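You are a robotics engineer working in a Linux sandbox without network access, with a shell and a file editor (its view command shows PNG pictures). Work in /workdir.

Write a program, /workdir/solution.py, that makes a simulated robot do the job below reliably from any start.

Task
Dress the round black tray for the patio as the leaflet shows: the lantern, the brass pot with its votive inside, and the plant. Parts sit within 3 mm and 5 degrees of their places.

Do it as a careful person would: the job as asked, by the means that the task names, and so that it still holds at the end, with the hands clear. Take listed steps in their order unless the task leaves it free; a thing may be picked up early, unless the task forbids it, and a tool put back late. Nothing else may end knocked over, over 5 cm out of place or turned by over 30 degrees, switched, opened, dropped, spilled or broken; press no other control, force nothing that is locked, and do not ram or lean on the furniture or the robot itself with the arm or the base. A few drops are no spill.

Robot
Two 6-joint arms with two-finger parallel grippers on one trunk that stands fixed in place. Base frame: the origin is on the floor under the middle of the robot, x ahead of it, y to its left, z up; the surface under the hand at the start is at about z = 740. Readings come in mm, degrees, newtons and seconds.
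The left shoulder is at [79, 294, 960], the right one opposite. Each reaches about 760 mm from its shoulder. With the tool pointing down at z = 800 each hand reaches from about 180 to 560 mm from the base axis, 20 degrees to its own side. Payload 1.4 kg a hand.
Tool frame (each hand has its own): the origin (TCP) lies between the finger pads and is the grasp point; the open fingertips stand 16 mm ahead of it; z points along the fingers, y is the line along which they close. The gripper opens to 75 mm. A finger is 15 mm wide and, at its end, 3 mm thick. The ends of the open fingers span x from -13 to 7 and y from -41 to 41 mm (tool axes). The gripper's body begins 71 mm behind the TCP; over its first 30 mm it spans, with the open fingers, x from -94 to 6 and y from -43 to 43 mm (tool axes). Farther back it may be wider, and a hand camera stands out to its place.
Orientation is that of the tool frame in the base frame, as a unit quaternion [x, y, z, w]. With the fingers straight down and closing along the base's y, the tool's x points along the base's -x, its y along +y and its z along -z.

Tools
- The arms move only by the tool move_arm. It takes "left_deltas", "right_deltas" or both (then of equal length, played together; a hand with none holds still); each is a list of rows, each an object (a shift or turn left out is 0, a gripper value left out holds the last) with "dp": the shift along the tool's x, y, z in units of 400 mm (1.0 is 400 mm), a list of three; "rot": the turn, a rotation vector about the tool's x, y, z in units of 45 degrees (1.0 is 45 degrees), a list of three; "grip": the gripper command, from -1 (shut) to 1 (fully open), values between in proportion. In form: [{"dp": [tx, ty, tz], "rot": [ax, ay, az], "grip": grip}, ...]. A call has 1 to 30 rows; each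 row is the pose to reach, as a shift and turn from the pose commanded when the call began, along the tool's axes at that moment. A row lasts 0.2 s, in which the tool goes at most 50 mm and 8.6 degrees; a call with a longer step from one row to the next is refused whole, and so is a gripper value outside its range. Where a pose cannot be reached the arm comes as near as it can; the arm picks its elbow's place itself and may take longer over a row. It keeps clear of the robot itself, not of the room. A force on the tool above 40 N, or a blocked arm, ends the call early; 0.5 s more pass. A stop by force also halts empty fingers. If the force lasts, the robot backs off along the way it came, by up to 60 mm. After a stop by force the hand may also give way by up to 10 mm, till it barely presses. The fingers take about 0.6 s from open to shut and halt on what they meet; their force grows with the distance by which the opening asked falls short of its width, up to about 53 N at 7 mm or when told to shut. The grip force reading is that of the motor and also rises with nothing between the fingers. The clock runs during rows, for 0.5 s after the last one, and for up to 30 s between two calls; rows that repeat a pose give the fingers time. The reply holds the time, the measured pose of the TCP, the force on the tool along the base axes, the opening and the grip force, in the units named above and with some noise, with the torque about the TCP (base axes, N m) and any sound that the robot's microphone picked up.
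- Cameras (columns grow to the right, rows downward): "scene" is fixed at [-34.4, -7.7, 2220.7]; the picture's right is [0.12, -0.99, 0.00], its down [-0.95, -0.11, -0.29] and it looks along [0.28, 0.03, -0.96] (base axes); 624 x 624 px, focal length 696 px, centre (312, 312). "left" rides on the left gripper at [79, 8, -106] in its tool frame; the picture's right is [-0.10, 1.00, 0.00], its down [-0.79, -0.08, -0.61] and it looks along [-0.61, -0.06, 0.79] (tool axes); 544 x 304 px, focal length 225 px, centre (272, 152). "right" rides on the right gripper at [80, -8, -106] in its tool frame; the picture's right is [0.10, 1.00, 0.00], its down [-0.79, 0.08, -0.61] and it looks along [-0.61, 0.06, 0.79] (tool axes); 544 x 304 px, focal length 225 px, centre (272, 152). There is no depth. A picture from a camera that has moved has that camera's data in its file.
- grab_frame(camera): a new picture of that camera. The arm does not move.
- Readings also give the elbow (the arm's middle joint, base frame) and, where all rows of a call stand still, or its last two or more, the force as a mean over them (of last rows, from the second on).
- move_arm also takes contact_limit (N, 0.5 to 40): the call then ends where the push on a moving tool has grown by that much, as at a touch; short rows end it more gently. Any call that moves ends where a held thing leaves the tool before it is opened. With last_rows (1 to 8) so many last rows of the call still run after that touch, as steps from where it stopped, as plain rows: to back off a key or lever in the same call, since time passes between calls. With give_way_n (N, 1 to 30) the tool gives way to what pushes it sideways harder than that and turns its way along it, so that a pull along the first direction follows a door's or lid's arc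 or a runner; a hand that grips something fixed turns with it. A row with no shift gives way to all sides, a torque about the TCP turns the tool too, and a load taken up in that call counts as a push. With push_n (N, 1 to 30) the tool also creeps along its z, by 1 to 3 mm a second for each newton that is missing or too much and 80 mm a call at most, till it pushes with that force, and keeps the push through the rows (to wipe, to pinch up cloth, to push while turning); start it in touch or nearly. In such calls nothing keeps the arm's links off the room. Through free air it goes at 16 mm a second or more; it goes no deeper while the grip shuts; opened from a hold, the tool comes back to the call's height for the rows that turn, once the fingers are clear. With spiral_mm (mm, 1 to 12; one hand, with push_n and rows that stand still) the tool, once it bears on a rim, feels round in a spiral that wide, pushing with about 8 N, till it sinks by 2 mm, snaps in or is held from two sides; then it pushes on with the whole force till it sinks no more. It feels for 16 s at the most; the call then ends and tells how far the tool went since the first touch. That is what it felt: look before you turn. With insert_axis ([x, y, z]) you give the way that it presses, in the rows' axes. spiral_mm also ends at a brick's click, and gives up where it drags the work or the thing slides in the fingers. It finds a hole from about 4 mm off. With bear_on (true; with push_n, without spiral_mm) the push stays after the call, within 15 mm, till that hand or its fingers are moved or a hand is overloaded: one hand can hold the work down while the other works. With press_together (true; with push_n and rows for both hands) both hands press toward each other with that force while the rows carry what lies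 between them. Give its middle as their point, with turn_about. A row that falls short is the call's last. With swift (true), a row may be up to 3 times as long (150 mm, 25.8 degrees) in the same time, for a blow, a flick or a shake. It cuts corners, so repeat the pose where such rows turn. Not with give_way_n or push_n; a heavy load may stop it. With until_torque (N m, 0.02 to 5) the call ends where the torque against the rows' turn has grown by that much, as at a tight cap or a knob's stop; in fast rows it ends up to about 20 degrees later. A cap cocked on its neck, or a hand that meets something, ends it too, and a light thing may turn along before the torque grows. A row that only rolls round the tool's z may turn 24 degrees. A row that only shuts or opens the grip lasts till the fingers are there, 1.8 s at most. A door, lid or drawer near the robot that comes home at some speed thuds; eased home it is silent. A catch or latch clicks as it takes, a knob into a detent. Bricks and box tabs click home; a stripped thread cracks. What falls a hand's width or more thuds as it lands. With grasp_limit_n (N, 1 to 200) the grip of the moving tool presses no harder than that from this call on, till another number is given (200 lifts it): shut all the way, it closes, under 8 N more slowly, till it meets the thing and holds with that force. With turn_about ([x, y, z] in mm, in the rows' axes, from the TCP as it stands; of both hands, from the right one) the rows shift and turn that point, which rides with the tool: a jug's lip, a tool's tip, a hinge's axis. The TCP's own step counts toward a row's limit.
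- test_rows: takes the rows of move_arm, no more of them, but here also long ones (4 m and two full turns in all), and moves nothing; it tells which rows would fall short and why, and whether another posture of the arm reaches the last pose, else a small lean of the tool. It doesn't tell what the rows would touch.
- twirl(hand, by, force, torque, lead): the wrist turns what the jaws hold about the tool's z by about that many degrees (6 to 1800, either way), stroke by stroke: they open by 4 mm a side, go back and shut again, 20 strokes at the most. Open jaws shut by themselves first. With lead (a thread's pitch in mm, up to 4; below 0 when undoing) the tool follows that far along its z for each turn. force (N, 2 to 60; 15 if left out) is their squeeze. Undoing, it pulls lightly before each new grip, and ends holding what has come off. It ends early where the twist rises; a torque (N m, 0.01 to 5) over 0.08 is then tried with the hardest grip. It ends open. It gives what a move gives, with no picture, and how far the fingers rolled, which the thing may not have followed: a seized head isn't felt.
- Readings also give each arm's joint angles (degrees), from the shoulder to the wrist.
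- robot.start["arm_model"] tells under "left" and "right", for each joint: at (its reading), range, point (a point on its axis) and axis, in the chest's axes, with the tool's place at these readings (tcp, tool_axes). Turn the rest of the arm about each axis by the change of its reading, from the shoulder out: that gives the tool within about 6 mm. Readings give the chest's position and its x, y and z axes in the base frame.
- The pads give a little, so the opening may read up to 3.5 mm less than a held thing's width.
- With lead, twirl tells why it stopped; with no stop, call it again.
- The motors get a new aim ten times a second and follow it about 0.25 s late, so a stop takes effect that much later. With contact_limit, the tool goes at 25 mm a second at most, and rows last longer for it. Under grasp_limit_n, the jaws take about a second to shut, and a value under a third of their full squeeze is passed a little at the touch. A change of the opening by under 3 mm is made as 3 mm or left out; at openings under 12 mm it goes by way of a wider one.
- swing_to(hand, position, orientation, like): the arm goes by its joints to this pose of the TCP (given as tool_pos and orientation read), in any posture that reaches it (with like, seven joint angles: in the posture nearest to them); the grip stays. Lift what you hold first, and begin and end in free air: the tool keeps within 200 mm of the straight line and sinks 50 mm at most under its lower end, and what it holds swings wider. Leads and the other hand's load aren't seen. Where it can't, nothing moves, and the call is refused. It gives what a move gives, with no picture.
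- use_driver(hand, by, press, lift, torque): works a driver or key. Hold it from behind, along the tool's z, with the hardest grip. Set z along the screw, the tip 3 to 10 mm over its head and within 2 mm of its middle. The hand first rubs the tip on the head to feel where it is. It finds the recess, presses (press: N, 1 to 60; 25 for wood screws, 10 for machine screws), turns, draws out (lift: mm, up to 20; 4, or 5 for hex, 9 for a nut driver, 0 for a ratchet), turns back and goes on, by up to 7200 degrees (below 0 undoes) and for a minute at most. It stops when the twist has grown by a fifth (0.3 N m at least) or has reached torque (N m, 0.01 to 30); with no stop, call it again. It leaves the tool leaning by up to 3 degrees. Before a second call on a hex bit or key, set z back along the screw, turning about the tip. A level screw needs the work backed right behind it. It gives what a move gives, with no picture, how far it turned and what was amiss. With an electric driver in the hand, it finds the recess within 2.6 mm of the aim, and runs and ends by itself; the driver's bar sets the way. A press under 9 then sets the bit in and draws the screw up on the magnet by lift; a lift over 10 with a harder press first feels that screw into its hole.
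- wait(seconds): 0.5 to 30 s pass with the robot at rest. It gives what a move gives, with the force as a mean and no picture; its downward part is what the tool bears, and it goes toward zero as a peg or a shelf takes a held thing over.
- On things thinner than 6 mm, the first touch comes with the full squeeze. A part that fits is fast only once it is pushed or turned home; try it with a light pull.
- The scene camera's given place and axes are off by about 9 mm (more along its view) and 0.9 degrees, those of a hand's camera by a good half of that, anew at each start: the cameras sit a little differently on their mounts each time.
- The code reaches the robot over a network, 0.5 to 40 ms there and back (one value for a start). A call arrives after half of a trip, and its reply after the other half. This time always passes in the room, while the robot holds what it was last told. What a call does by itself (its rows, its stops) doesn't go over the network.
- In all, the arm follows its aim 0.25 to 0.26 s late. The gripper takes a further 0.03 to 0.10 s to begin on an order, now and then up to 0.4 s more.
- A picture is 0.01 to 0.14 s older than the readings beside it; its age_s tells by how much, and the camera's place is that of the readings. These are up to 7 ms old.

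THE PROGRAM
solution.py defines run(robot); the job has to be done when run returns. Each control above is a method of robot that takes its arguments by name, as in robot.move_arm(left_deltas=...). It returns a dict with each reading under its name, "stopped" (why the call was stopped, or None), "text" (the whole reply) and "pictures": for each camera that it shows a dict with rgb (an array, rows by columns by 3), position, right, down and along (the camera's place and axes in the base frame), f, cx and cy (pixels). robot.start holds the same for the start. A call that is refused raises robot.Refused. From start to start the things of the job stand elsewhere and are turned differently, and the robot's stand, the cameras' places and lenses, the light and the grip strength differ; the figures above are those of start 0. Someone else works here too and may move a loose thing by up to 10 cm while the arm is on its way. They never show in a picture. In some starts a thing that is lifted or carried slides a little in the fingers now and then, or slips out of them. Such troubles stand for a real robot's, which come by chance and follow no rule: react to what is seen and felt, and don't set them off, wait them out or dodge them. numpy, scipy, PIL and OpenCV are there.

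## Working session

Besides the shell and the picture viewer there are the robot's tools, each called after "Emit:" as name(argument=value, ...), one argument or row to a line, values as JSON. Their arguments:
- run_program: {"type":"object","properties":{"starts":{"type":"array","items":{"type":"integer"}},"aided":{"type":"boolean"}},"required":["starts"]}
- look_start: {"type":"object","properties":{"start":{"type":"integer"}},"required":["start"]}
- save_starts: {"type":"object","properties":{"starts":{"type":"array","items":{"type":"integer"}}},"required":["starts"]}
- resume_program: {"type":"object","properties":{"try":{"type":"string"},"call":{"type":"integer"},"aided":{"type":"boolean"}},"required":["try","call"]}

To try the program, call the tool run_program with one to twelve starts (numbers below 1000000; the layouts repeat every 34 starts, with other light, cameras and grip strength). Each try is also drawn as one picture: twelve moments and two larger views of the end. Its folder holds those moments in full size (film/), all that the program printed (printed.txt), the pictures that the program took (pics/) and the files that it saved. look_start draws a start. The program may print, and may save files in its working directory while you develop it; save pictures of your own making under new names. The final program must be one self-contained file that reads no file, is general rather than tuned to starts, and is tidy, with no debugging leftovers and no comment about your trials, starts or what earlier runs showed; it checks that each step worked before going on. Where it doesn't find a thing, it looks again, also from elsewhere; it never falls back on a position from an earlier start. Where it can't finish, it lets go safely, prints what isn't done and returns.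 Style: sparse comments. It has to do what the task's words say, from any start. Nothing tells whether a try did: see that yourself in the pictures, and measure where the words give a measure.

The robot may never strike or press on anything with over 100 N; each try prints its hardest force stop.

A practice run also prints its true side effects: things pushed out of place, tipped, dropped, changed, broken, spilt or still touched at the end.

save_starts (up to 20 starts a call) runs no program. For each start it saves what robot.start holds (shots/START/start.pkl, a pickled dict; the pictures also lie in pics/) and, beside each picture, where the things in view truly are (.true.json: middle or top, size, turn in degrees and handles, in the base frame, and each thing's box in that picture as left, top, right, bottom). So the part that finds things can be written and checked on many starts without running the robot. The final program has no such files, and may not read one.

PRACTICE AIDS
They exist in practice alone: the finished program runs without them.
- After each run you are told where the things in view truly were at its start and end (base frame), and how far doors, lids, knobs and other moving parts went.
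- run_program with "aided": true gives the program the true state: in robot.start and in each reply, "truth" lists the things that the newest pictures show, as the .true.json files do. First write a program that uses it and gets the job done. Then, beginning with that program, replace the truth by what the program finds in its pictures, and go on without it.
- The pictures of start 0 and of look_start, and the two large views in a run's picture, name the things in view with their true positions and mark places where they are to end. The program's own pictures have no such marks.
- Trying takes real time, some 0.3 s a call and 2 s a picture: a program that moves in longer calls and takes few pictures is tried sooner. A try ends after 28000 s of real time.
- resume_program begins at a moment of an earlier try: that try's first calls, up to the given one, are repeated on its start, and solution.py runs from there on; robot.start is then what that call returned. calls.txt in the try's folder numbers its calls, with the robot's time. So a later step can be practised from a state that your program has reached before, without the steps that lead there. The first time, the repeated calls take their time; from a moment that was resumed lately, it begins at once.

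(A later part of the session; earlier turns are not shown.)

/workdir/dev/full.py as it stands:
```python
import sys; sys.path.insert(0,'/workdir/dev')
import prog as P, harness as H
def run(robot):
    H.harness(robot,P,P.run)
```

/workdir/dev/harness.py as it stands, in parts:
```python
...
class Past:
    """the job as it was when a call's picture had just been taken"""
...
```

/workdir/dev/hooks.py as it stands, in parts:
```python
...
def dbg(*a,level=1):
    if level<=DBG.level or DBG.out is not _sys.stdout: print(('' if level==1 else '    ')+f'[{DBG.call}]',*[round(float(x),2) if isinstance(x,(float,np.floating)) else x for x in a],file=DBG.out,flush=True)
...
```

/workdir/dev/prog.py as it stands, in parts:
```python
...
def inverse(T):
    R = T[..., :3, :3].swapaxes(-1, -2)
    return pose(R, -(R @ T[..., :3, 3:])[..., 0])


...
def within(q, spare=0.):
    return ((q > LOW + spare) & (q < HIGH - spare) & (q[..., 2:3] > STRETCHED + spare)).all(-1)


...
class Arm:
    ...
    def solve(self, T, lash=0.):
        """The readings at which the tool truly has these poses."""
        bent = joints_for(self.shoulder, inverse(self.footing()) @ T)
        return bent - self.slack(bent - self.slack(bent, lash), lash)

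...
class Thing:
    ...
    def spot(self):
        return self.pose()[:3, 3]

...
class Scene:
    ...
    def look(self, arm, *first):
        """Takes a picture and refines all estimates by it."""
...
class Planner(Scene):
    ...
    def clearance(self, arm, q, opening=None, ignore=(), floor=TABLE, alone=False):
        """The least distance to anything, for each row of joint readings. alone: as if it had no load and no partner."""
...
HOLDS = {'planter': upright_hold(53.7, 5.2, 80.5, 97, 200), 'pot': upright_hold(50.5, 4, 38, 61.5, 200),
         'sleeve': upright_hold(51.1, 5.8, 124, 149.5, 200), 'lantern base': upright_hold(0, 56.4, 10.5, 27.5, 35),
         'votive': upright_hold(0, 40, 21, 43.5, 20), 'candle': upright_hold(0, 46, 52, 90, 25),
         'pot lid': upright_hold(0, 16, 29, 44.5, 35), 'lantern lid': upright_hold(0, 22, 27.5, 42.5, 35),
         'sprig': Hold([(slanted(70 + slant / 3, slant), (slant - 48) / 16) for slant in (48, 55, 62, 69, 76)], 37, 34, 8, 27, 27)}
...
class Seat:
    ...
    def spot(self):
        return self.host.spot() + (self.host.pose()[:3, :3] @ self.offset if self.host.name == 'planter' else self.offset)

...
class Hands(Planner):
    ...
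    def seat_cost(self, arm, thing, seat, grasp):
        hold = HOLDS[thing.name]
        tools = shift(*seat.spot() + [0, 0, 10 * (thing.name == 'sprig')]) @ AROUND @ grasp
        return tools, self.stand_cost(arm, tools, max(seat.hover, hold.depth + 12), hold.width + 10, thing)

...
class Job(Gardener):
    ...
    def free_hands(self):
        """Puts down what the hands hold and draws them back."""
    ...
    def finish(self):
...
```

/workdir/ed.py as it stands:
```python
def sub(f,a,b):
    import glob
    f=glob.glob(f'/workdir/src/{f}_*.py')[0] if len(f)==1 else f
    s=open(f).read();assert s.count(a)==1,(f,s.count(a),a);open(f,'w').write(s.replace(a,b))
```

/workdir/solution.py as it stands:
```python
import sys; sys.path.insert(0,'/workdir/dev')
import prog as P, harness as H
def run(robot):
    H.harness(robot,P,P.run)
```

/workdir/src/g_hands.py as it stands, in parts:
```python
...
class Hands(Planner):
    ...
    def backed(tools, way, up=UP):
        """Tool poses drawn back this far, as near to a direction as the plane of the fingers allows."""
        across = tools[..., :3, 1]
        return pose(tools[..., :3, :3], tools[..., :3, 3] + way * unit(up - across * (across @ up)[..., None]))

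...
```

```bash
cd /workdir && cat dev/harness.py dev/resume.py && cat > t80.py <<'E'
import sys,pickle;sys.path.insert(0,'/workdir/dev')
import numpy as np,prog as P,harness as H
np.set_printoptions(precision=2,suppress=True,linewidth=170)
for run,call in (('025_start107',328),('025_start109',184)):
    p=H.Past(run)
    ks=sorted(p.snaps);print([k for k in ks if abs(k-call)<5])
    job=pickle.loads(p.snaps[max(k for k in ks if k<=call)])[0]
    arm=[a for a in job.arms if a.held][0];th=arm.held;seat=job.seats[th.name]
    print(arm.name,th.name,th.T,seat.spot(),seat.host.T)
    tools,cost=job.seat_cost(arm,th,seat,P.inverse(th.T));print(cost)
    q=arm.solve(tools);ok=P.within(q,2*P.RAD);print(ok.astype(int))
    print(job.clearance(arm,q[ok],P.HOLDS[th.name].width+10,[th],P.TABLE,True))
E
python t80.py
```

```text
import sys,pickle,traceback,time,os,json
import numpy as np,cv2
class Proxy:
    def __init__(s,robot,DBG):
        s.r=robot;s.start=robot.start;s.Refused=robot.Refused;s.log=[('start',{},robot.start)];s.D=DBG;s.seen=[];s.note(robot.start)
    def note(s,r):
        new=r.get('truth') or []
        s.seen=[t for t in s.seen if not any(t['name']==x['name'] and ('sprig' != t['name'][-5:] or np.linalg.norm(np.subtract(t['centre'],x['centre']))<25) for x in new)]+list(new)
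        s.D.truth=s.seen
    def __getattr__(s,n):
        if n.startswith('__'): raise AttributeError(n)
        def f(**k):
            r=getattr(s.r,n)(**k);s.D.call+=1;s.log.append((n,k,dict(r,pictures={c:dict(p,png=cv2.imencode('.png',p['rgb'])[1],rgb=None) for c,p in r.get('pictures',{}).items()})))
            if n=='grab_frame': s.note(r)
            return r
        return f
def snapshot(job,name):
    r=job.robot;job.robot=None;pickle.dump(job,open(name,'wb'));job.robot=r
def harness(robot,P,body):
    P.DBG.out=open('log.txt','w');P.DBG.snap=True;P.DBG.snaps={};P.DBG.call=P.DBG.n=0;r=Proxy(robot,P.DBG);t=time.process_time()
    try: body(r)
    except Exception:
        print(traceback.format_exc()[-600:]);P.dbg(traceback.format_exc())
    P.dbg('END cpu',time.process_time()-t,'calls',P.DBG.call)
    pickle.dump(r.log,open('log.pkl','wb'));pickle.dump(P.DBG.snaps,open('snaps.pkl','wb'))
def report(P,job,truth=None):
    truth=truth or P.DBG.truth
    for t in job.known():
        c=(t.pose()@[0,0,t.shape.height/2,1])[:3] if t.name!='leaflet' else (t.pose()@[96,0,132,1])[:3]
        m=[x for x in truth if x['name'].endswith(t.name)]
        if m:
            x=min(m,key=lambda x:np.linalg.norm(c-x['centre']));z=t.pose()[:3,2]
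            yaw=np.arctan2(z[1],z[0]) if t.name=='sprig' else np.arctan2(*t.pose()[1::-1,0])
            P.dbg('REP',t.name,c,'err',c-x['centre'],'tilt',t.tilt()/P.RAD,x['tilt'],'yaw',yaw/P.RAD,x['yaw'])
    P.dbg('unknown',[t.name for t in [*job.parts.values(),*job.sprigs] if t.T is None])
class Replay:
    """replays a logged run, as long as the calls are of the same kind"""
    class Refused(Exception): pass
    def __init__(s,d): s.log=pickle.load(open(d+'/log.pkl','rb'));s.start=s.log[0][2];s.k=0
    def __getattr__(s,n):
        if n.startswith('__'): raise AttributeError(n)
        def f(**k):
            s.k+=1;assert s.log[s.k][0]==n,(s.k,n);return s.log[s.k][2]
        return f
def load(P,r,run,call):
    job=pickle.load(open(f'/workdir/runs/{run}/job{call}.pkl','rb'));job.robot=r;P.DBG.call=call
    for t in [*job.parts.values(),*job.sprigs]: t.shape=P.SHAPES[t.name]
    fresh=object.__new__(P.Job);r0=pickle.load(open(f'/workdir/shots/0/start.pkl','rb'))
    class R: start=r0
    fresh.__init__(R)
    for k,v in vars(fresh).items():
        if not hasattr(job,k): setattr(job,k,v)
    for a,b in zip([*job.arms,*job.parts.values(),*job.sprigs],[*fresh.arms,*fresh.parts.values(),*fresh.sprigs]):
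        for k,v in vars(b).items():
            if not hasattr(a,k): setattr(a,k,v)
    for n,s in fresh.seats.items(): s.host=job.parts[s.host.name];job.seats[n]=s
    return job

def rgb_of(log,call,name):
    return cv2.imdecode(log[call][2]['pictures'][name]['png'],cv2.IMREAD_COLOR)
class Past:
    """the job as it was when a call's picture had just been taken"""
    def __init__(s,run):
        import glob
        d=sorted(glob.glob(f'/workdir/runs/{run}*'))[0];s.log=pickle.load(open(d+'/log.pkl','rb'));s.snaps=pickle.load(open(d+'/snaps.pkl','rb'));s.dir=d
    def at(s,call):
        job,arm,first=pickle.loads(s.snaps[call]);pic=dict(s.log[call][2]['pictures'][arm.name]);pic['rgb']=rgb_of(s.log,call,arm.name)
        class R:
            def grab_frame(_,camera): return {'pictures':{camera:pic}}
        job.robot=R();return job,arm,first
import sys; sys.path.insert(0,'/workdir/dev')
import prog as P, harness as H, numpy as np, pickle
def resumed(r,run,call):
    """the job of a past run, just after the picture of this call, now on the live robot"""
    job,arm,first=H.Past(run).at(call);P.DBG.call=call;P.DBG.snap=False
    job.look(arm,*first);job.robot=r;P.DBG.snap=True
    return job
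def rest_of(job,only=None):
    try:
        while to_do := [name for name in job.seats if job.parts[name] not in job.placed and (only is None or name in only)]:
            job.persist(job.fit_part,to_do[0])
    except P.Trouble as t: print('Stopped',t)
    job.finish()
[326, 328, 330]
right pot lid [[-0.97  0.   -0.25 10.89]
 [-0.    1.    0.01 -0.53]
 [ 0.25  0.01 -0.97 43.93]
 [ 0.    0.    0.    1.  ]] [370.91 121.13 799.5 ] [[  0.    -1.     0.   370.91]
 [  1.     0.    -0.   121.13]
 [  0.     0.     1.   744.8 ]
 [  0.     0.     0.     1.  ]]
[ inf  inf  inf 0.46 0.37 0.34 0.36 0.43  inf  inf  inf  inf  inf  inf  inf  inf  inf  inf  inf  inf  inf  inf  inf  inf  inf  inf  inf  inf  inf  inf  inf  inf  inf
  inf  inf  inf]
[1 1 1 1 1 1 1 1 1 1 1 1 1 0 0 0 0 0 0 0 0 0 0 0 0 0 0 0 0 0 0 0 0 0 1 1]
[32.07 31.97 29.56 28.86 30.77 34.09 34.09 33.99 33.99 33.99 33.99 33.99 33.99 29.46 29.66]
[182, 184, 186]
left votive [[-0.84 -0.09 -0.53  9.25]
 [-0.1   1.   -0.01  0.07]
 [ 0.53  0.04 -0.85 33.87]
 [ 0.    0.    0.    1.  ]] [323.21 177.68 749.94] [[  0.02  -1.     0.   323.21]
 [  1.     0.02  -0.   177.68]
 [  0.     0.     1.   744.94]
 [  0.     0.     0.     1.  ]]
[inf inf inf inf inf inf inf inf inf inf inf inf inf inf inf inf inf inf inf inf inf inf inf inf inf inf inf inf inf inf inf inf inf inf inf inf]
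[1 1 1 1 1 1 1 0 0 0 0 0 0 0 0 0 0 0 0 0 0 0 0 1 1 1 1 1 1 1 1 1 1 1 1 1]
[-28.  -10.   -0.5  -0.5  -0.5  -0.5  -0.5  -0.5  -0.5  -0.5  -0.5  -0.5  -0.5  -0.5  -0.5  -0.5  -0.5  -0.5 -14.  -30. ]
```

```bash
cd /workdir && cat > t80.py <<'E'
import sys,pickle;sys.path.insert(0,'/workdir/dev')
import numpy as np,prog as P,harness as H
np.set_printoptions(precision=2,suppress=True,linewidth=170)
for run,call in (('025_start107',328),('025_start109',184)):
    job,arm,first=H.Past(run).at(call);P.DBG.snap=False
    job.look(arm,*first)
    th=arm.held;seat=job.seats[th.name]
    print(arm.name,th.name,th.T,seat.spot(),seat.hover)
    tools,cost=job.seat_cost(arm,th,seat,P.inverse(th.T));print(cost)
    for h in (0,seat.hover):
        q=arm.solve(job.backed(tools,h));ok=P.within(q,2*P.RAD);print(ok.astype(int));print(q[[0,3,6,9,27,30,33]]/P.RAD)
        print(job.clearance(arm,q[ok],P.HOLDS[th.name].width+10,[th],P.TABLE,True))
print(P.LOW/P.RAD,P.HIGH/P.RAD)
E
python t80.py; diff tmp/src_025/g_hands.py src/g_hands.py | head -70
```

```text
[0] look 1 right potd:133/89 sprg:30/83 tray:48/94 blok:15/93 leat:38/100 sprg:18/100
right pot lid [[-0.97  0.   -0.24 10.81]
 [-0.    1.    0.   -0.52]
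 [ 0.24  0.   -0.97 43.61]
 [ 0.    0.    0.    1.  ]] [370.9  121.14 799.5 ] 39
[inf inf inf inf inf inf inf inf inf inf inf inf inf inf inf inf inf inf inf inf inf inf inf inf inf inf inf inf inf inf inf inf inf inf inf inf]
[1 1 1 1 1 1 1 1 1 1 1 1 1 0 0 0 0 0 0 0 0 0 0 0 0 0 0 0 0 0 0 0 0 0 1 1]
[[ 54.8   63.    37.55  70.74 -10.5   53.22]
 [ 54.91  60.87  41.89  64.13  -4.84  23.61]
 [ 55.08  60.53  42.6   62.74   2.2   -5.42]
 [ 55.25  61.9   39.81  66.72   8.85 -34.67]
 [   nan    nan    nan    nan    nan    nan]
 [   nan    nan    nan    nan    nan    nan]
 [ 54.77  67.63  28.3   82.12 -13.22  83.69]]
[30.67 30.97 28.56 28.26 30.07 33.7  33.7  33.7  33.7  33.7  33.8  33.8  33.8  28.26 28.46]
[0 0 0 0 0 0 0 0 0 0 0 0 0 0 0 0 0 0 0 0 0 0 0 0 0 0 0 0 0 0 0 0 0 0 0 0]
[[ 54.72  70.11  14.41  86.76 -10.48  53.14]
 [ 54.82  63.21  28.44  75.24  -4.82  23.52]
 [ 54.99  62.66  29.57  73.64   2.23  -5.5 ]
 [ 55.16  65.66  23.49  79.28   8.87 -34.76]
 [   nan    nan    nan    nan    nan    nan]
 [   nan    nan    nan    nan    nan    nan]
 [   nan    nan    nan    nan    nan    nan]]
[]
[0] look 2 left vote:103/84 leat:36/94
left votive [[-0.85 -0.05 -0.53  9.26]
 [-0.05  1.   -0.01  0.13]
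 [ 0.53  0.02 -0.85 33.77]
 [ 0.    0.    0.    1.  ]] [323.21 177.69 749.94] 71
[inf inf inf inf inf inf inf inf inf inf inf inf inf inf inf inf inf inf inf inf inf inf inf inf inf inf inf inf inf inf inf inf inf inf inf inf]
[1 1 1 1 1 1 1 0 0 0 0 0 0 0 0 0 0 0 0 0 0 0 0 0 1 1 1 1 1 1 1 1 1 1 1 1]
[[ -33.38    5.81  151.8    -8.93   17.84  -33.68]
 [ -37.92   12.04  141.44   10.19   29.61  -69.14]
 [ -38.5    21.08  127.94   33.17   31.03 -104.32]
 [ -36.04   29.44  115.79   51.52   24.3  -134.34]
 [ -14.19   13.4   139.99   12.29  -30.51   68.84]
 [ -18.21    6.6   150.96   -7.77  -19.65   32.86]
 [ -25.66    4.01  155.33  -15.84   -1.1    -0.53]]
[-28.  -14.   -0.5  -0.5  -0.5   0.    0.    0.    0.    0.   -0.5  -0.5  -0.5  -0.5  -0.5  -0.5  -0.5  -6.  -26. ]
[1 1 1 1 1 1 1 0 0 0 0 0 0 0 0 0 0 0 0 0 0 0 0 0 1 1 1 1 1 1 1 1 1 1 1 1]
[[ -32.96   -8.93  143.86   13.69   17.66  -33.29]
 [ -37.58   -0.18  134.18   29.53   29.54  -68.76]
 [ -38.24   10.92  121.46   49.69   31.07 -104.03]
 [ -35.85   20.51  109.92   66.27   24.38 -134.15]
 [ -13.99    1.7   132.54   31.6   -30.54   69.07]
 [ -17.91   -7.73  142.91   14.77  -19.78   33.16]
 [ -25.26  -11.85  147.08    8.33   -1.3    -0.19]]
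[ 4.57  8.07 15.57 23.77 34.37 36.46 36.46 36.77 36.77 36.77 36.77 36.77 36.46 36.46 36.46 28.82 19.46 11.07  5.57]
[-130.   -84.     7.   -85.5  -85.5 -115. ] [130.  114.  171.   85.5  85.5 115. ]
45,49c45,50
< BY_LEAVES = Hold([(slanted(100, side * slant), abs(slant - 90) / 40)
<                   for slant in (30, 50, 70, 90, 110, 130, 150) for side in (1, -1)], 37, 34, 8, 27, 27)
< BY_STEM = Hold([(slanted(height, side * slant, 8), 1 + abs(slant - 90) / 40) for side in (1, -1)
<                 for height, slant in ((10, 36), (14, 55), (22, 72), (32, 90), (42, 108), (46, 125), (46, 145))], 7, 16, 15, 2, 22)
< ASKEW = Hold([(slanted(height, side * slant, deep) @ spin(Z, skew * RAD), 2 + abs(skew) / 15 + deep / 3)
---
> BY_LEAVES = Hold([(slanted(height + 6 * (slant < 50), side * slant), abs(slant - 90) / 40 + abs(height - 100) / 4)
>                   for height in (100, 112) for slant in (90, 70, 110, 56, 130, 48, 42, 37, 141) for side in (1, -1)], 37, 34, 8, 27, 27)
> BY_STEM = Hold([(slanted(max(height - less, 9), side * slant, 8), 1 + abs(slant - 90) / 40 + less / 15) for less in (0, 18, 37)
>                 for height, slant in ((32, 90), (42, 108), (22, 72), (46, 122), (14, 55), (46, 134), (12, 45), (46, 145), (10, 36), (46, 157))
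>                 if less < height for side in (1, -1)], 7, 16, 15, 2, 22)
> ASKEW = Hold([(slanted(height, side * slant, deep) @ spin(Z, skew * RAD), 12 + abs(skew) / 15 + deep / 3)
113,114c114,118
<     def stand_cost(self, arm, tools, rise, opening, thing, up=UP):
<         """How awkward it is to come down to each of these tool poses. After setbacks, chance has a say."""
---
>     def stand_cost(self, arm, tools, rise, opening, thing, up=UP, extra=0., limit=None):
>         """How awkward it is to come down to each of these tool poses. After setbacks, chance has a say.
> 
>         With a limit, only the best pose is sought, and only if it costs less than that.
>         """
116,121c120,129
<         cost = np.where(within(q, 2 * RAD).all(0) & (tools[:, Z, Z] < .1), self.strain(q[0]) + .3 * self.strain(q[2]), np.inf)
<         for k in np.array_split(np.flatnonzero(np.isfinite(cost)), np.isfinite(cost).sum() // 40 + 1):
<             if len(k):
<                 room = self.clearance(arm, q[:, k], opening, [thing], TABLE, True).min(0)
<                 cost[k] += np.where(room > 1.5, np.maximum(1 - room / 20, 0) ** 2 * 5, np.inf)
<         return cost + .7 * min(self.setbacks, 3) * (self.random.random(len(cost)) + self.random.random())
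---
>         least = np.where(within(q, 2 * RAD).all(0) & (tools[:, Z, Z] < .1), self.strain(q[0]) + .3 * self.strain(q[2]), np.inf)
>         least += extra + .7 * min(self.setbacks, 3) * (self.random.random(len(least)) + self.random.random())
>         order, cost = np.argsort(least)[:np.isfinite(least).sum()], np.full(len(least), np.inf)
>         order = order[(carry(tools[order], hand_dots(opening))[..., Z] - HAND_RADII).min(1) > TABLE]
>         for k in np.split(order, range(40, len(order), 40)) if len(order) else ():
>             if limit is not None and least[k[0]] + .2 > min(limit, cost.min()):
>                 break
>             room = self.clearance(arm, q[:, k], opening, [thing], TABLE, True).min(0)
>             cost[k] = least[k] + np.where(room > 1.5, np.maximum(1 - room / 20, 0) ** 2 * 5, np.inf)
>         return cost
123c131
<     def take_cost(self, arm, thing, hold, grasp):
---
>     def take_cost(self, arm, thing, hold, grasp, limit=None):
125c133
<         return self.stand_cost(arm, thing.pose() @ AROUND @ grasp, rise, hold.opening, thing, self.way_in(thing))
---
>         return self.stand_cost(arm, thing.pose() @ AROUND @ grasp, rise, hold.opening, thing, self.way_in(thing), limit=limit)
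282c290
<         tools = shift(z=-np.arange(0, 240, 3.)) @ arm.tool()
---
>         tools = shift(z=-np.arange(0, 240, 1.5)) @ arm.tool()
321,325c329,337
<     def laying(self, arm, thing, hold, grasp, beds, costs):
<         """The cost and tool pose of the best way to lay a thing down with this grasp."""
<         tools = np.vstack([beds @ grasp, beds @ spin(Z, np.pi) @ grasp])
<         cost = self.stand_cost(arm, tools, hold.depth + 20, hold.width + 14, thing) + np.tile(costs, 2)
<         return (cost.min(), tools[cost.argmin()]) if len(cost) else (np.inf, None)
---
>     def laying(self, arm, thing, hold, grasp, beds, costs, limit):
>         """The cost and tool pose of the best way to lay a thing down with this grasp, or to let it go just over the table."""
>         tools = (beds[:, None] @ AROUND[::2] @ grasp).reshape(-1, 4, 4)
>         extra = costs.repeat(len(AROUND) // 2) + 4 * tools[:, Z, Y] ** 2
>         for lift in 0, 10:
>             cost = self.stand_cost(arm, shift(z=lift) @ tools, hold.depth + 20, hold.width + 14, thing, extra=extra + lift / 3, limit=limit)
>             if np.isfinite(cost).any():
>                 return cost.min(), shift(z=lift) @ tools[cost.argmin()]
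>         return np.inf, None
331c343
<         options = [(np.inf, None, None)]
```

```bash
cd /workdir && cat > e3.py <<'E'
from ed import sub
sub('i','''                return step(*arguments)
            except Trouble as trouble:
                dbg('TROUBLE', trouble)
''','''                return step(*arguments)
            except (Trouble, ValueError) as trouble:
                dbg('TROUBLE', repr(trouble), trace=not isinstance(trouble, Trouble))
''')
sub('i','''    except Trouble as trouble:
        print(f'Stopped: {trouble}.')
    job.finish()''','''    except Exception as trouble:
        dbg('TROUBLE, the last', repr(trouble), trace=True)
        print(f'Stopped: {trouble}.')
        job.free_hands()
    job.finish()''')
E
python e3.py; cat dev/hooks.py | head -40
```

```text
# dev hooks: logging + overlays
import pickle as _pk, os as _os, sys as _sys, time as _time
np.set_printoptions(precision=2,suppress=True,linewidth=220)
class DBG: out=_sys.stdout; level=1; n=0; draw=True; dir='.'; call=0; truth=[]; snaps={}; snap=False
_ALL={**SHAPES,"prop":PROP,"slab":SLAB[0]};_NAMES={id(s):n for n,s in _ALL.items()}
def _shape(n): return _ALL[n]
Shape.__reduce__=lambda s:(_shape,(_NAMES[id(s)],))
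_HOLDS=[*HOLDS.values(),BY_LEAVES,BY_STEM,ASKEW,*TURNING["votive"],*TURNING["candle"]]
def _hold(k): return _HOLDS[k]
Hold.__reduce__=lambda s:(_hold,(_HOLDS.index(s),))
def dbg(*a,level=1):
    if level<=DBG.level or DBG.out is not _sys.stdout: print(('' if level==1 else '    ')+f'[{DBG.call}]',*[round(float(x),2) if isinstance(x,(float,np.floating)) else x for x in a],file=DBG.out,flush=True)
def overlay(job,view,z=2):
    im=cv2.resize(view.rgb,None,fx=z,fy=z,interpolation=cv2.INTER_CUBIC);cam=view.camera
    for t in job.known():
        f=view.fits.get(t);T=inverse(cam)@t.pose()
        if f is None: continue
        col=(0,255,0) if f.match>.45 else (255,0,0)
        for p,d in zip(pixels(carry(T,f.edges[:,:3])),f.d): cv2.circle(im,tuple(((p+.5)*z*8-4).astype(int)),5,col if abs(d)<.9 else (255,0,255),-1,cv2.LINE_AA,3)
    return im
def dbg_view(job,view,when,first=()):
    if when=='before':
        DBG.n+=1
        if DBG.snap:
            r=job.robot;job.robot=None;DBG.snaps[DBG.call]=_pk.dumps((job,view.arm,first));job.robot=r
        return
    dbg('look',DBG.n,view.arm.name,' '.join(f"{t.name[:3]}{t.name[-1]}:{f.count}/{f.match*100:.0f}" for t,f in view.fits.items() if f))
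    o=''
    for t in first:
        if t.T is None: continue
        c=(t.pose()@[0,0,t.shape.height/2,1])[:3];m=[x for x in DBG.truth if x['name'].endswith(t.name)]
        if m: x=min(m,key=lambda x:norm(c-x['centre']));o+=f" | {t.name} true {np.array(x['centre']).astype(int)} t{x['tilt']} y{x['yaw']:.0f} err {np.round(c-x['centre'],1)} t{t.tilt()/RAD:.1f}"
    if o: dbg('   ',o)
    if DBG.draw: cv2.imwrite(f'{DBG.dir}/v{DBG.call:03d}.jpg',overlay(job,view)[...,::-1],[1,85])
```

```bash
cd /workdir && cat src/e_scene.py
```

```text
# ---------------------------------------------------------------- the scene

SLIDES = (.8, (1, 1, 3), 2), (.8, (2, 2, 13), 3), (.5, (7, 7, 9), 10)
SHOVES = (.62, (5, 5, .3), (.3, .3, 4)), (.62, (12, 12, 1), (1, 1, 10))
SPRIG_RESTS = (23, [0]), (63, [0]), (45, [-20, 20, 40]), (107, [90]), (130, [0, 30, 60])
SPRIG_PROBES = np.array(
    [(r, z, 0) for r, z in ((0, 72), (0, 86), (0, 101), (0, 116), (0, 130), (12, 85), (-12, 85), (13, 102), (-13, 102), (11, 119), (-11, 119))]
    + [(0, z, 1) for z in (4, 12, 20, 28, 36, 44, 52)]
    + [(r, z, 2) for r, z in ((28, 85), (-28, 85), (28, 115), (-28, 115), (0, 145), (14, 141), (-14, 141))]
    + [(r, z, 3) for r, z in ((0, -6), (9, 15), (-9, 15), (9, 35), (-9, 35), (12, 54), (-12, 54))], float)
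SLAB = Shape([(-152, 0), (152, 0), (152, 68), (-152, 68)], depth=1040), shift(z=829)
PROP = Shape([(0, 0), (193, 0), (134, 265)], depth=250)
BOARD = np.array([(20, -210, 40), (20, 210, 40), (134, 210, 265), (134, -210, 265)], float)
TRUNK = Shape([(-130, 0), (50, 0), (50, 550), (-130, 550)], depth=280), shift(z=890)


class Scene:
    """All that is known about the arms and the things, and the ways to learn more by looking."""

    def __init__(self, robot):
        self.robot, self.belief = robot, Belief()
        self.left, self.right = self.arms = [Arm(self, name) for name in ('left', 'right')]
        self.parts = {name: Thing(self.belief, name) for name in SHAPES if name not in ('hand', 'sprig')}
        self.sprigs = [Thing(self.belief, 'sprig') for _ in HOLES]
        self.tray, self.planter, self.leaflet = (self.parts[name] for name in ('tray', 'planter', 'leaflet'))
        self.wood, self.setbacks = {}, 0
        self.random = np.random.default_rng(0)

    def known(self):
        return [thing for thing in [*self.parts.values(), *self.sprigs] if thing.T is not None]

    def bodies(self, ignore=()):
        """Shapes and poses of the things and of the robot's stand."""
        things = [thing for thing in self.known() if thing not in ignore]
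        return [(thing.shape, thing.pose()) for thing in things] + [(PROP, self.leaflet.T)] * (self.leaflet in things) + [SLAB]

    def other(self, arm):
        return self.right if arm is self.left else self.left

    def look(self, arm, *first):
        """Takes a picture and refines all estimates by it."""
        picture = self.robot.grab_frame(camera=arm.name)['pictures'][arm.name]
        axes = Rotation.from_matrix(np.transpose([picture[k] for k in ('right', 'down', 'along')])).as_matrix()
        arm.moved(joints_for(arm.shoulder, pose(axes, picture['position']) @ inverse(arm.mount)))
        view = View(picture['rgb'], arm)
        dbg_view(self, view, 'before', first)
        if arm.hand_looks < 4 and arm.width > OPEN - 1 and not arm.held:
            self.see_hand(view)
        view.mask_hand()
        view.mask_arm(self.other(arm))
        eye = arm.camera()[:3, 3]
        rest = sorted(self.known(), key=lambda thing: norm(thing.spot() - eye) / thing.shape.radius ** .5)
        for thing in [*first, *(thing for thing in rest if thing not in first)]:
            self.track(view, thing, thing in first or thing.missed > 0)
        view.camera, view.q, view.lash = arm.camera(), arm.q, arm.lash
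        dbg_view(self, view, 'after', first)
        return view

    def absorb(self, fit, relative, blur):
        H = np.linalg.solve(np.eye(6) + fit.H * blur ** 2, fit.H)

        def measure():
            T, J = relative()
            return gap(fit.T, T) + fit.rest, J

        self.belief.fuse(measure, H)

    def rest(self, thing, host, spot, play):
        """Takes into account that a thing stands flat on a spot of its host, within some play."""
        def measure():
            left = np.r_[spot() - thing.spot(), np.cross(thing.pose()[:3, 2], [0, 0, 1])]
            return left, thing.jacobian() - lever(thing.spot() - host.spot()) @ host.jacobian() * [[1], [1], [1], [0], [0], [0]]

        self.belief.fuse(measure, np.diag(sigmas((play, play, .6), (.3, .3, 1e3)) ** -2))

    def see_hand(self, view):
        arm = view.arm

        def relative():
            lens, J = arm.lens(), np.zeros((6, len(self.belief.P)))
            J[:, arm.index[LENS]] = -both(lens).T @ lever(-lens[:3, 3])
            return inverse(lens), J

        T, J = relative()
        fit = view.fit(SHAPES['hand'], T, J @ self.belief.P @ J.T)
        dbg('hand', arm.name, fit and (fit.count, round(fit.match, 2)))
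        if fit and fit.match > .6:
            self.absorb(fit, relative, sigmas(.25, .25))
            arm.hand_looks += 1

    def relative(self, arm, thing):
        """A thing's pose as an arm's camera sees it, and how that depends on the estimates."""
        camera = arm.camera()
        return inverse(camera) @ thing.pose(), both(camera).T @ (thing.jacobian() - arm.jacobian(thing.spot(), True))

    def in_front(self, arm, thing):
        back = inverse(arm.camera())
        return [(shape, back @ T) for shape, T in self.bodies([thing])]

    def covered(self, thing):
        """Whether a part as wide as it stands or hangs close over it, and shades its edges."""
        offsets = [other.spot() - thing.spot() for other in self.parts.values()
                   if other is not thing and other.T is not None and -8 < other.shape.radius - thing.shape.radius < 40]
        return not thing.holder and any(norm(off[:2]) < 20 and -2 < off[Z] < thing.shape.height + 12 for off in offsets)

    def track(self, view, thing, follow=False):
        """Refines the estimates by one thing's outline. follow: also if it has moved a little."""
        arm = view.arm
        T, J = self.relative(arm, thing)
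        if norm(T[:3, 3]) > 700 or not len(view.visible(thing.shape, T)):
            return None
        S, others = J @ self.belief.P @ J.T, self.in_front(arm, thing)
        fit, moved = view.fit(thing.shape, T, S, others, thing.shaded), None
        axes = both(arm.camera())
        for content, *slip in (SLIDES if thing.holder else SHOVES) if follow and fit and fit.count >= 24 else ():
            if fit.match < content / (1 + (thing is self.tray)):
                again = view.fit(thing.shape, T, S + axes.T @ thing.spread(*slip) @ axes, others, thing.shaded)
                if again and again.match > max(.6, fit.match + (1 - content) / 2 + 3 / fit.count) and again.count > .7 * fit.count:
                    dbg('moved', thing.name, fit.match, again.match, gap(again.T, fit.T) / sigmas(1, 1))
                    fit, moved = again, slip
        if moved:
            thing.loosen(*moved)
        view.fits[thing] = fit
        if fit and fit.match > .45:
            self.absorb(fit, lambda: self.relative(arm, thing), sigmas((.2, .2, .4), .35))
            thing.missed = 0
        elif fit and fit.count >= 30 and fit.match < .25 and not self.covered(thing):
            thing.missed += 1
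        return fit

    def revisit(self, views, thing):
        """Tracks a newly found thing in earlier pictures."""
        for view in views:
            arm = view.arm
            now = arm.q, arm.lash
            arm.moved(view.q)
            arm.lash = view.lash
            self.track(view, thing)
            view.camera = arm.camera()
            arm.moved(now[0])
            arm.lash = now[1]

    def colours(self, view):
        if not hasattr(view, 'masks'):
            view.masks = view.colours(self.wood.get(view.arm, 235 * WOOD))
        return view.masks

    def learn_wood(self, views):
        """The table's colour in an arm's camera, taken from around the tray."""
        found = []
        for view in views:
            ring = carry(inverse(view.camera), self.tray.spot() + circle(185, 0, np.arange(0, 6.28, .02)))
            found.extend(sample(view.rgb, pixels(ring))[view.shows(ring)])
            vars(view).pop('masks', None)
        found = np.array(found, float)
        self.wood[views[0].arm] = np.median(found[found[:, 0] > 1.4 * found[:, 2]], axis=0)

    def candidates(self, views, shape, xs, ys, z, yaws, blur, lying):
        """The likeliest poses of a shape on a grid of places, best first."""
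        x, y = grid(xs, ys)
        spots = np.c_[x, y, z + 0 * x]
        posture, marks, eye = np.eye(4), shape.paint, np.array([200., 0, 400] if yaws is None else [0, 0, 500.])
        if lying:
            posture, marks = shape.on_side, [(.6 * shape.radius, shape.radius, marks[0][2])]
            eye = np.array([-2 * shape.height, 0, shape.height / 2])
        painted, seen = np.zeros((2, len(marks) or 1, len(x)))
        for view, (k, (r, height, colour)) in itertools.product(views, enumerate(marks)):
            ring = circle(r, height, np.arange(8) * np.pi / 4)
            points = carry(inverse(view.camera), spots[:, None] + ring)
            seen[k] += view.shows(points).mean(1)
            painted[k] += (sample(self.colours(view)[colour], pixels(points), cv2.INTER_NEAREST) * (points[..., Z] > 25)).mean(1)
        paint = (painted / (seen + .15) + .05).prod(0) ** (1 / len(painted)) if marks else 1 + 0 * x
        for thing in self.known():
            if thing.name not in ('tray', 'sprig') and not thing.holder and (z == TABLE or lying):
                paint *= thing.shape.distance(carry(inverse(thing.T), spots + [0, 0, 2])) > max(shape.radius - 25, 8 if lying else -9)
        chosen = np.argsort(-paint)[:min((paint > .25).sum(), 2000 if lying else 16000)]
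        sums, edges = np.zeros((2, len(chosen), 1 if yaws is None else len(yaws))), shape.sketch(eye)
        for view, k in itertools.product(views, range(sums.shape[2])):
            sight = view.camera[:3, 3] - spots[chosen]
            facing = np.arctan2(sight[:, Y], sight[:, X]) if yaws is None else yaws[k]
            poses = inverse(view.camera) @ shift(*spots[chosen].T) @ spin(Z, facing) @ posture
            ahead = (abs(pixels(poses[:, :3, 3]) - CENTRE) < CENTRE + shape.span * FOCAL / 150).all(1) | (shape.span > 150)
            if ahead.any():
                sums[:, ahead, k] += np.clip(400 / norm(sight[ahead], axis=1), 0, 1) ** 2 * view.score(edges, poses[ahead], blur)
        scores, found = sums[0] / (sums[1] + .4) * paint[chosen, None], []
        for i in np.argsort(-scores.max(1)):
            if all(norm(spots[chosen[i]] - T[:3, 3]) > 20 for T in found):
                found.append(shift(*spots[chosen[i]]) @ spin(Z, 0 if yaws is None else yaws[scores[i].argmax()]))
                dbg('  cand', spots[chosen[i]], round(scores[i].max(), 2), round(paint[chosen[i]], 2), level=2)
                if len(found) == 4:
                    break
        return [T @ spin(Z, half_turn) @ posture for T in found for half_turn in (0, np.pi)[:1 + lying]]

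    def turn_planter(self, views, T):
        """The planter's pose, turned so that its holes lie on those in the pictures."""
        poses = T @ spin(Z, np.arange(0, 90, 3) * RAD)
        dots = np.vstack([hole + circle(r, 0, np.arange(8) * np.pi / 4) for hole in HOLES for r in (3, 6)])
        total = 0
        for view in views:
            points = carry(inverse(view.camera) @ poses, dots)
            light = view.lab[..., 0]
            rough = abs(cv2.GaussianBlur(light, (0, 0), .6) - cv2.GaussianBlur(light, (0, 0), 2.5))
            clear = ~SHAPES['planter'].hides(carry(poses, dots).reshape(-1, 3) - T[:3, 3], view.camera[:3, 3] - T[:3, 3], 6., 3.)
            total = total + (np.minimum(sample(rough, pixels(points)), 8) * view.shows(points) * clear.reshape(len(poses), -1)).sum(1)
        return poses[np.argmax(total)]

    def find(self, thing, views, z=TABLE, near=None, reach=170, lying=False, lean=0.):
        """Searches pictures for a thing: standing, leaning by about so many degrees or lying. True if it was found."""
        xs, ys, yaws, blur, doubt = np.arange(130, 860, 4.), np.arange(-660, 720, 4.), None, 1.5, 5
        if lying:
            yaws, blur = np.arange(0, 180, 12) * RAD, 2
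        elif thing is self.tray:
            xs, ys, blur, doubt = np.arange(200, 640, 8.), np.arange(-260, 340, 8.), 4, 20
        elif thing is self.leaflet:
            x, y, _ = self.tray.spot()
            xs, ys, yaws, blur = x + np.arange(160, 330, 5.), y + np.arange(-240, 240, 7.), np.arange(-18, 19, 2) * RAD, 2
        elif thing.name == 'block':
            yaws, blur = np.arange(0, 90, 9) * RAD, 2
        if near is not None:
            xs, ys = xs[abs(xs - near[X]) < reach], ys[abs(ys - near[Y]) < reach]
        thing.T, thing.holder, best = None, None, (0, None)
        sigma = sigmas((doubt, doubt, doubt / 2 + lean / 2), (doubt / 8 + lean, doubt / 8 + lean, 3 + 4 * lying))
        for T in self.candidates(views, thing.shape, xs, ys, z, yaws, blur, lying):
            if thing is self.planter and not lying:
                T = self.turn_planter(views, T)
            good, count = 0, 12
            for view in views:
                back = inverse(view.camera)
                S = both(back) * sigma ** 2 @ both(back).T
                others = [(shape, back @ there) for shape, there in self.bodies()]
                fit = norm((back @ T)[:3, 3]) < 700 and view.fit(thing.shape, back @ T, S, others)
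                if fit:
                    good, count = good + fit.match * fit.count, count + fit.count
            dbg('  try', thing.name, T[:3, 3], round(good / count, 2), count, level=2)
            merit = (good / count - .5) * (count if lying else 1)
            if merit > best[0] + .1 * (best[1] is not None):
                best = merit, T
        if best[1] is not None:
            thing.put(best[1], sigma if lying or lean else sigmas((doubt, doubt, .15), (.1, .1, 5 * (thing is not self.tray))))
            self.revisit(sorted(views, key=lambda view: norm(view.camera[:3, 3] - thing.spot())), thing)
        dbg('find', thing.name, thing.T is not None and thing.spot(), round(best[0], 2))
        return thing.T is not None

    def greenery(self, view):
        """How green each pixel is, and the height of what may hide a sprig there."""
        rgb = cv2.GaussianBlur(np.float32(view.rgb), (0, 0), .8) * np.float32(WOOD / self.wood[view.arm])
        red, green, blue = cv2.split(rgb)
        excess = (green - np.maximum(red, blue)) / (green + red + .03)
        cover = np.where(view.free > 0, 0, 2000).astype(np.float32)
        back = inverse(view.camera)
        for shape, T in self.bodies([self.tray, *self.sprigs]):
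            points = carry(T, subdivide(BOARD[[0, 1, 2, 3, 0]], 20) if shape is self.leaflet.shape else shape.skin)
            seen = carry(back, points)
            seen = seen[seen[:, Z] > 15]
            if len(seen) > 2 and shape is not PROP:
                inside = cv2.fillConvexPoly(np.zeros_like(view.free), cv2.convexHull(np.int32(pixels(seen))), 1)
                cover = np.maximum(cover, np.float32(inside * points[:, Z].max()))
                excess -= inside * (.08 * (shape is self.planter.shape) + (shape is self.leaflet.shape))
        return np.clip((excess - .03) / .09, 0, 1) * view.free, cover

    @staticmethod
    def sprig_shares(maps, middles, axes):
        """The green share of the leaves, the stem and beside each, given the leaves' middle and the way the top points."""
        total, weight = np.zeros((2, 4, len(middles)))
        for view, (green, cover) in maps:
            eye = view.camera[:3, 3]
            across = unit(np.cross(axes, eye - middles))
            points = middles[:, None] + SPRIG_PROBES[:, :1] * across[:, None] + (SPRIG_PROBES[:, 1:2] - LEAVES) * axes[:, None]
            seen = carry(inverse(view.camera), points)
            uv = pixels(seen)
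            value = sample(green, uv)
            counts = view.shows(seen) & ((value > .5) | (sample(cover, uv, cv2.INTER_NEAREST) < points[..., Z]))
            near = np.clip(400 / norm(eye - middles, axis=1), 0, 1.3) ** 2
            for k in range(4):
                group = SPRIG_PROBES[:, 2] == k
                total[k] += near * (value * counts)[:, group].mean(1)
                weight[k] += near * counts[:, group].mean(1)
        return total / (weight + .12)

    def leafy(self, view, sprig):
        T = sprig.pose()
        shares = self.sprig_shares([(view, self.greenery(view))], (T @ [0, 0, LEAVES, 1])[None, :3], T[None, :3, 2])
        dbg('leafy', shares[:, 0])
        return shares[0, 0] > .55

    def sprig_score(self, maps, middles, axes):
        """How well sprigs fit the pictures. One that does not lie flat on the table needs something to rest on."""
        leaves, stem, by_leaves, by_stem = self.sprig_shares(maps, middles, axes)
        points = middles + np.array([0, 40, 70, 95])[:, None, None] * -axes
        room = np.min([shape.distance(carry(inverse(T), points)) for shape, T in self.bodies([self.leaflet, *self.sprigs])], 0)
        propped = (room[0] < 30) | (room[1:].min(0) < 10)
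        raised = np.maximum(abs(middles[:, Z] - TABLE - 23), 80 * abs(axes[:, Z]))
        sunk = np.maximum(np.maximum(TABLE + 2 - points[3, :, Z], TABLE + 20 - points[0, :, Z]), np.minimum(16 - room[0], 20))
        return (leaves * (.6 + .6 * stem - .35 * by_stem - .3 * by_leaves)
                - np.clip(.015 * (raised - 3), 0, np.where(propped, .06, .4)) - .015 * np.maximum(sunk, 0))

    def find_sprigs(self, views, sprigs):
        """Searches pictures for these sprigs; those that do not show become unknown."""
        maps = [(view, self.greenery(view)) for view in views]
        random = np.random.default_rng(0)
        x, y = grid(np.arange(130, 870, 7.), np.arange(-700, 330, 7.))

        def erase(sprig):
            for view, (green, cover) in maps:
                seen = carry(inverse(view.camera) @ sprig.pose(), sprig.shape.skin * [1.1, 1.1, 1])
                for part in (seen[sprig.shape.skin[:, Z] > 60], seen[sprig.shape.skin[:, Z] < 65]):
                    if part[:, Z].min() > 15:
                        hull = cv2.convexHull(np.int32(pixels(part)))
                        cv2.fillConvexPoly(green, hull, 0)
                        cv2.fillConvexPoly(cover, hull, 2000)

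        def likeliest(height, rises):
            spots, total, weight = np.c_[x, y, TABLE + height + 0 * x], 0, .3
            for view, (green, cover) in maps:
                seen = carry(inverse(view.camera), spots)
                value = sample(cv2.blur(green, (7, 7)), pixels(seen))
                counts = view.shows(seen) & ((value > .4) | (sample(cover, pixels(seen), cv2.INTER_NEAREST) < spots[:, Z]))
                total, weight = total + value * counts, weight + counts
            heading, rise = grid(np.arange(0, 360, 8 if rises != [90] else 360) * RAD, np.array(rises) * RAD)
            middles = spots[np.argsort(-total / weight)[:240]][random.permutation(240)[:150 // len(rises)]].repeat(len(rise), 0)
            axes = np.tile(circle(np.cos(rise), np.sin(rise), heading), (len(middles) // len(rise), 1))
            free = [1, 1, rises != [0]]
            for mm, share, keep in ((5, .12, 25), (3, .07, 10), (1.5, .03, 3)):
                best = np.argsort(-self.sprig_score(maps, middles, axes))[:keep].repeat(600 // keep)
                middles = middles[best] + random.normal(size=(len(best), 3)) * mm * free
                axes = unit(axes[best] + random.normal(size=(len(best), 3)) * share * free)
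            scores = self.sprig_score(maps, middles, axes)
            return scores.max(), middles[scores.argmax()], axes[scores.argmax()]

        for sprig in self.sprigs:
            if sprig in sprigs:
                sprig.T = sprig.holder = None
            elif sprig.T is not None:
                erase(sprig)
        for sprig in sprigs:
            score, middle, axis = max((likeliest(*rest) for rest in SPRIG_RESTS), key=lambda found: found[0])
            dbg('sprig', middle - 32 * axis, axis, score)
            if score < .5:
                return
            flat = abs(axis[Z]) < .01
            sprig.put(along(axis, middle - LEAVES * axis), sigmas((4, 4, 2), (1.5, 1.5, 3)) if flat else sigmas(4, 3))
            self.revisit(views, sprig)
            erase(sprig)
```

```bash
cd /workdir && python - <<'E'
s=open('dev/hooks.py').read()
s=s.replace("def dbg(*a,level=1):\n","def dbg(*a,level=1,trace=False):\n    if trace:\n        import traceback;a=(*a,'Error',traceback.format_exc())\n")
open('dev/hooks.py','w').write(s)
E
python build.py dev && cp -r src tmp/src_026; df -h /workdir | tail -1; du -sh runs
```

```text
/dev/vda        252G  8.8G   73G  11% /
6.1G	runs
```

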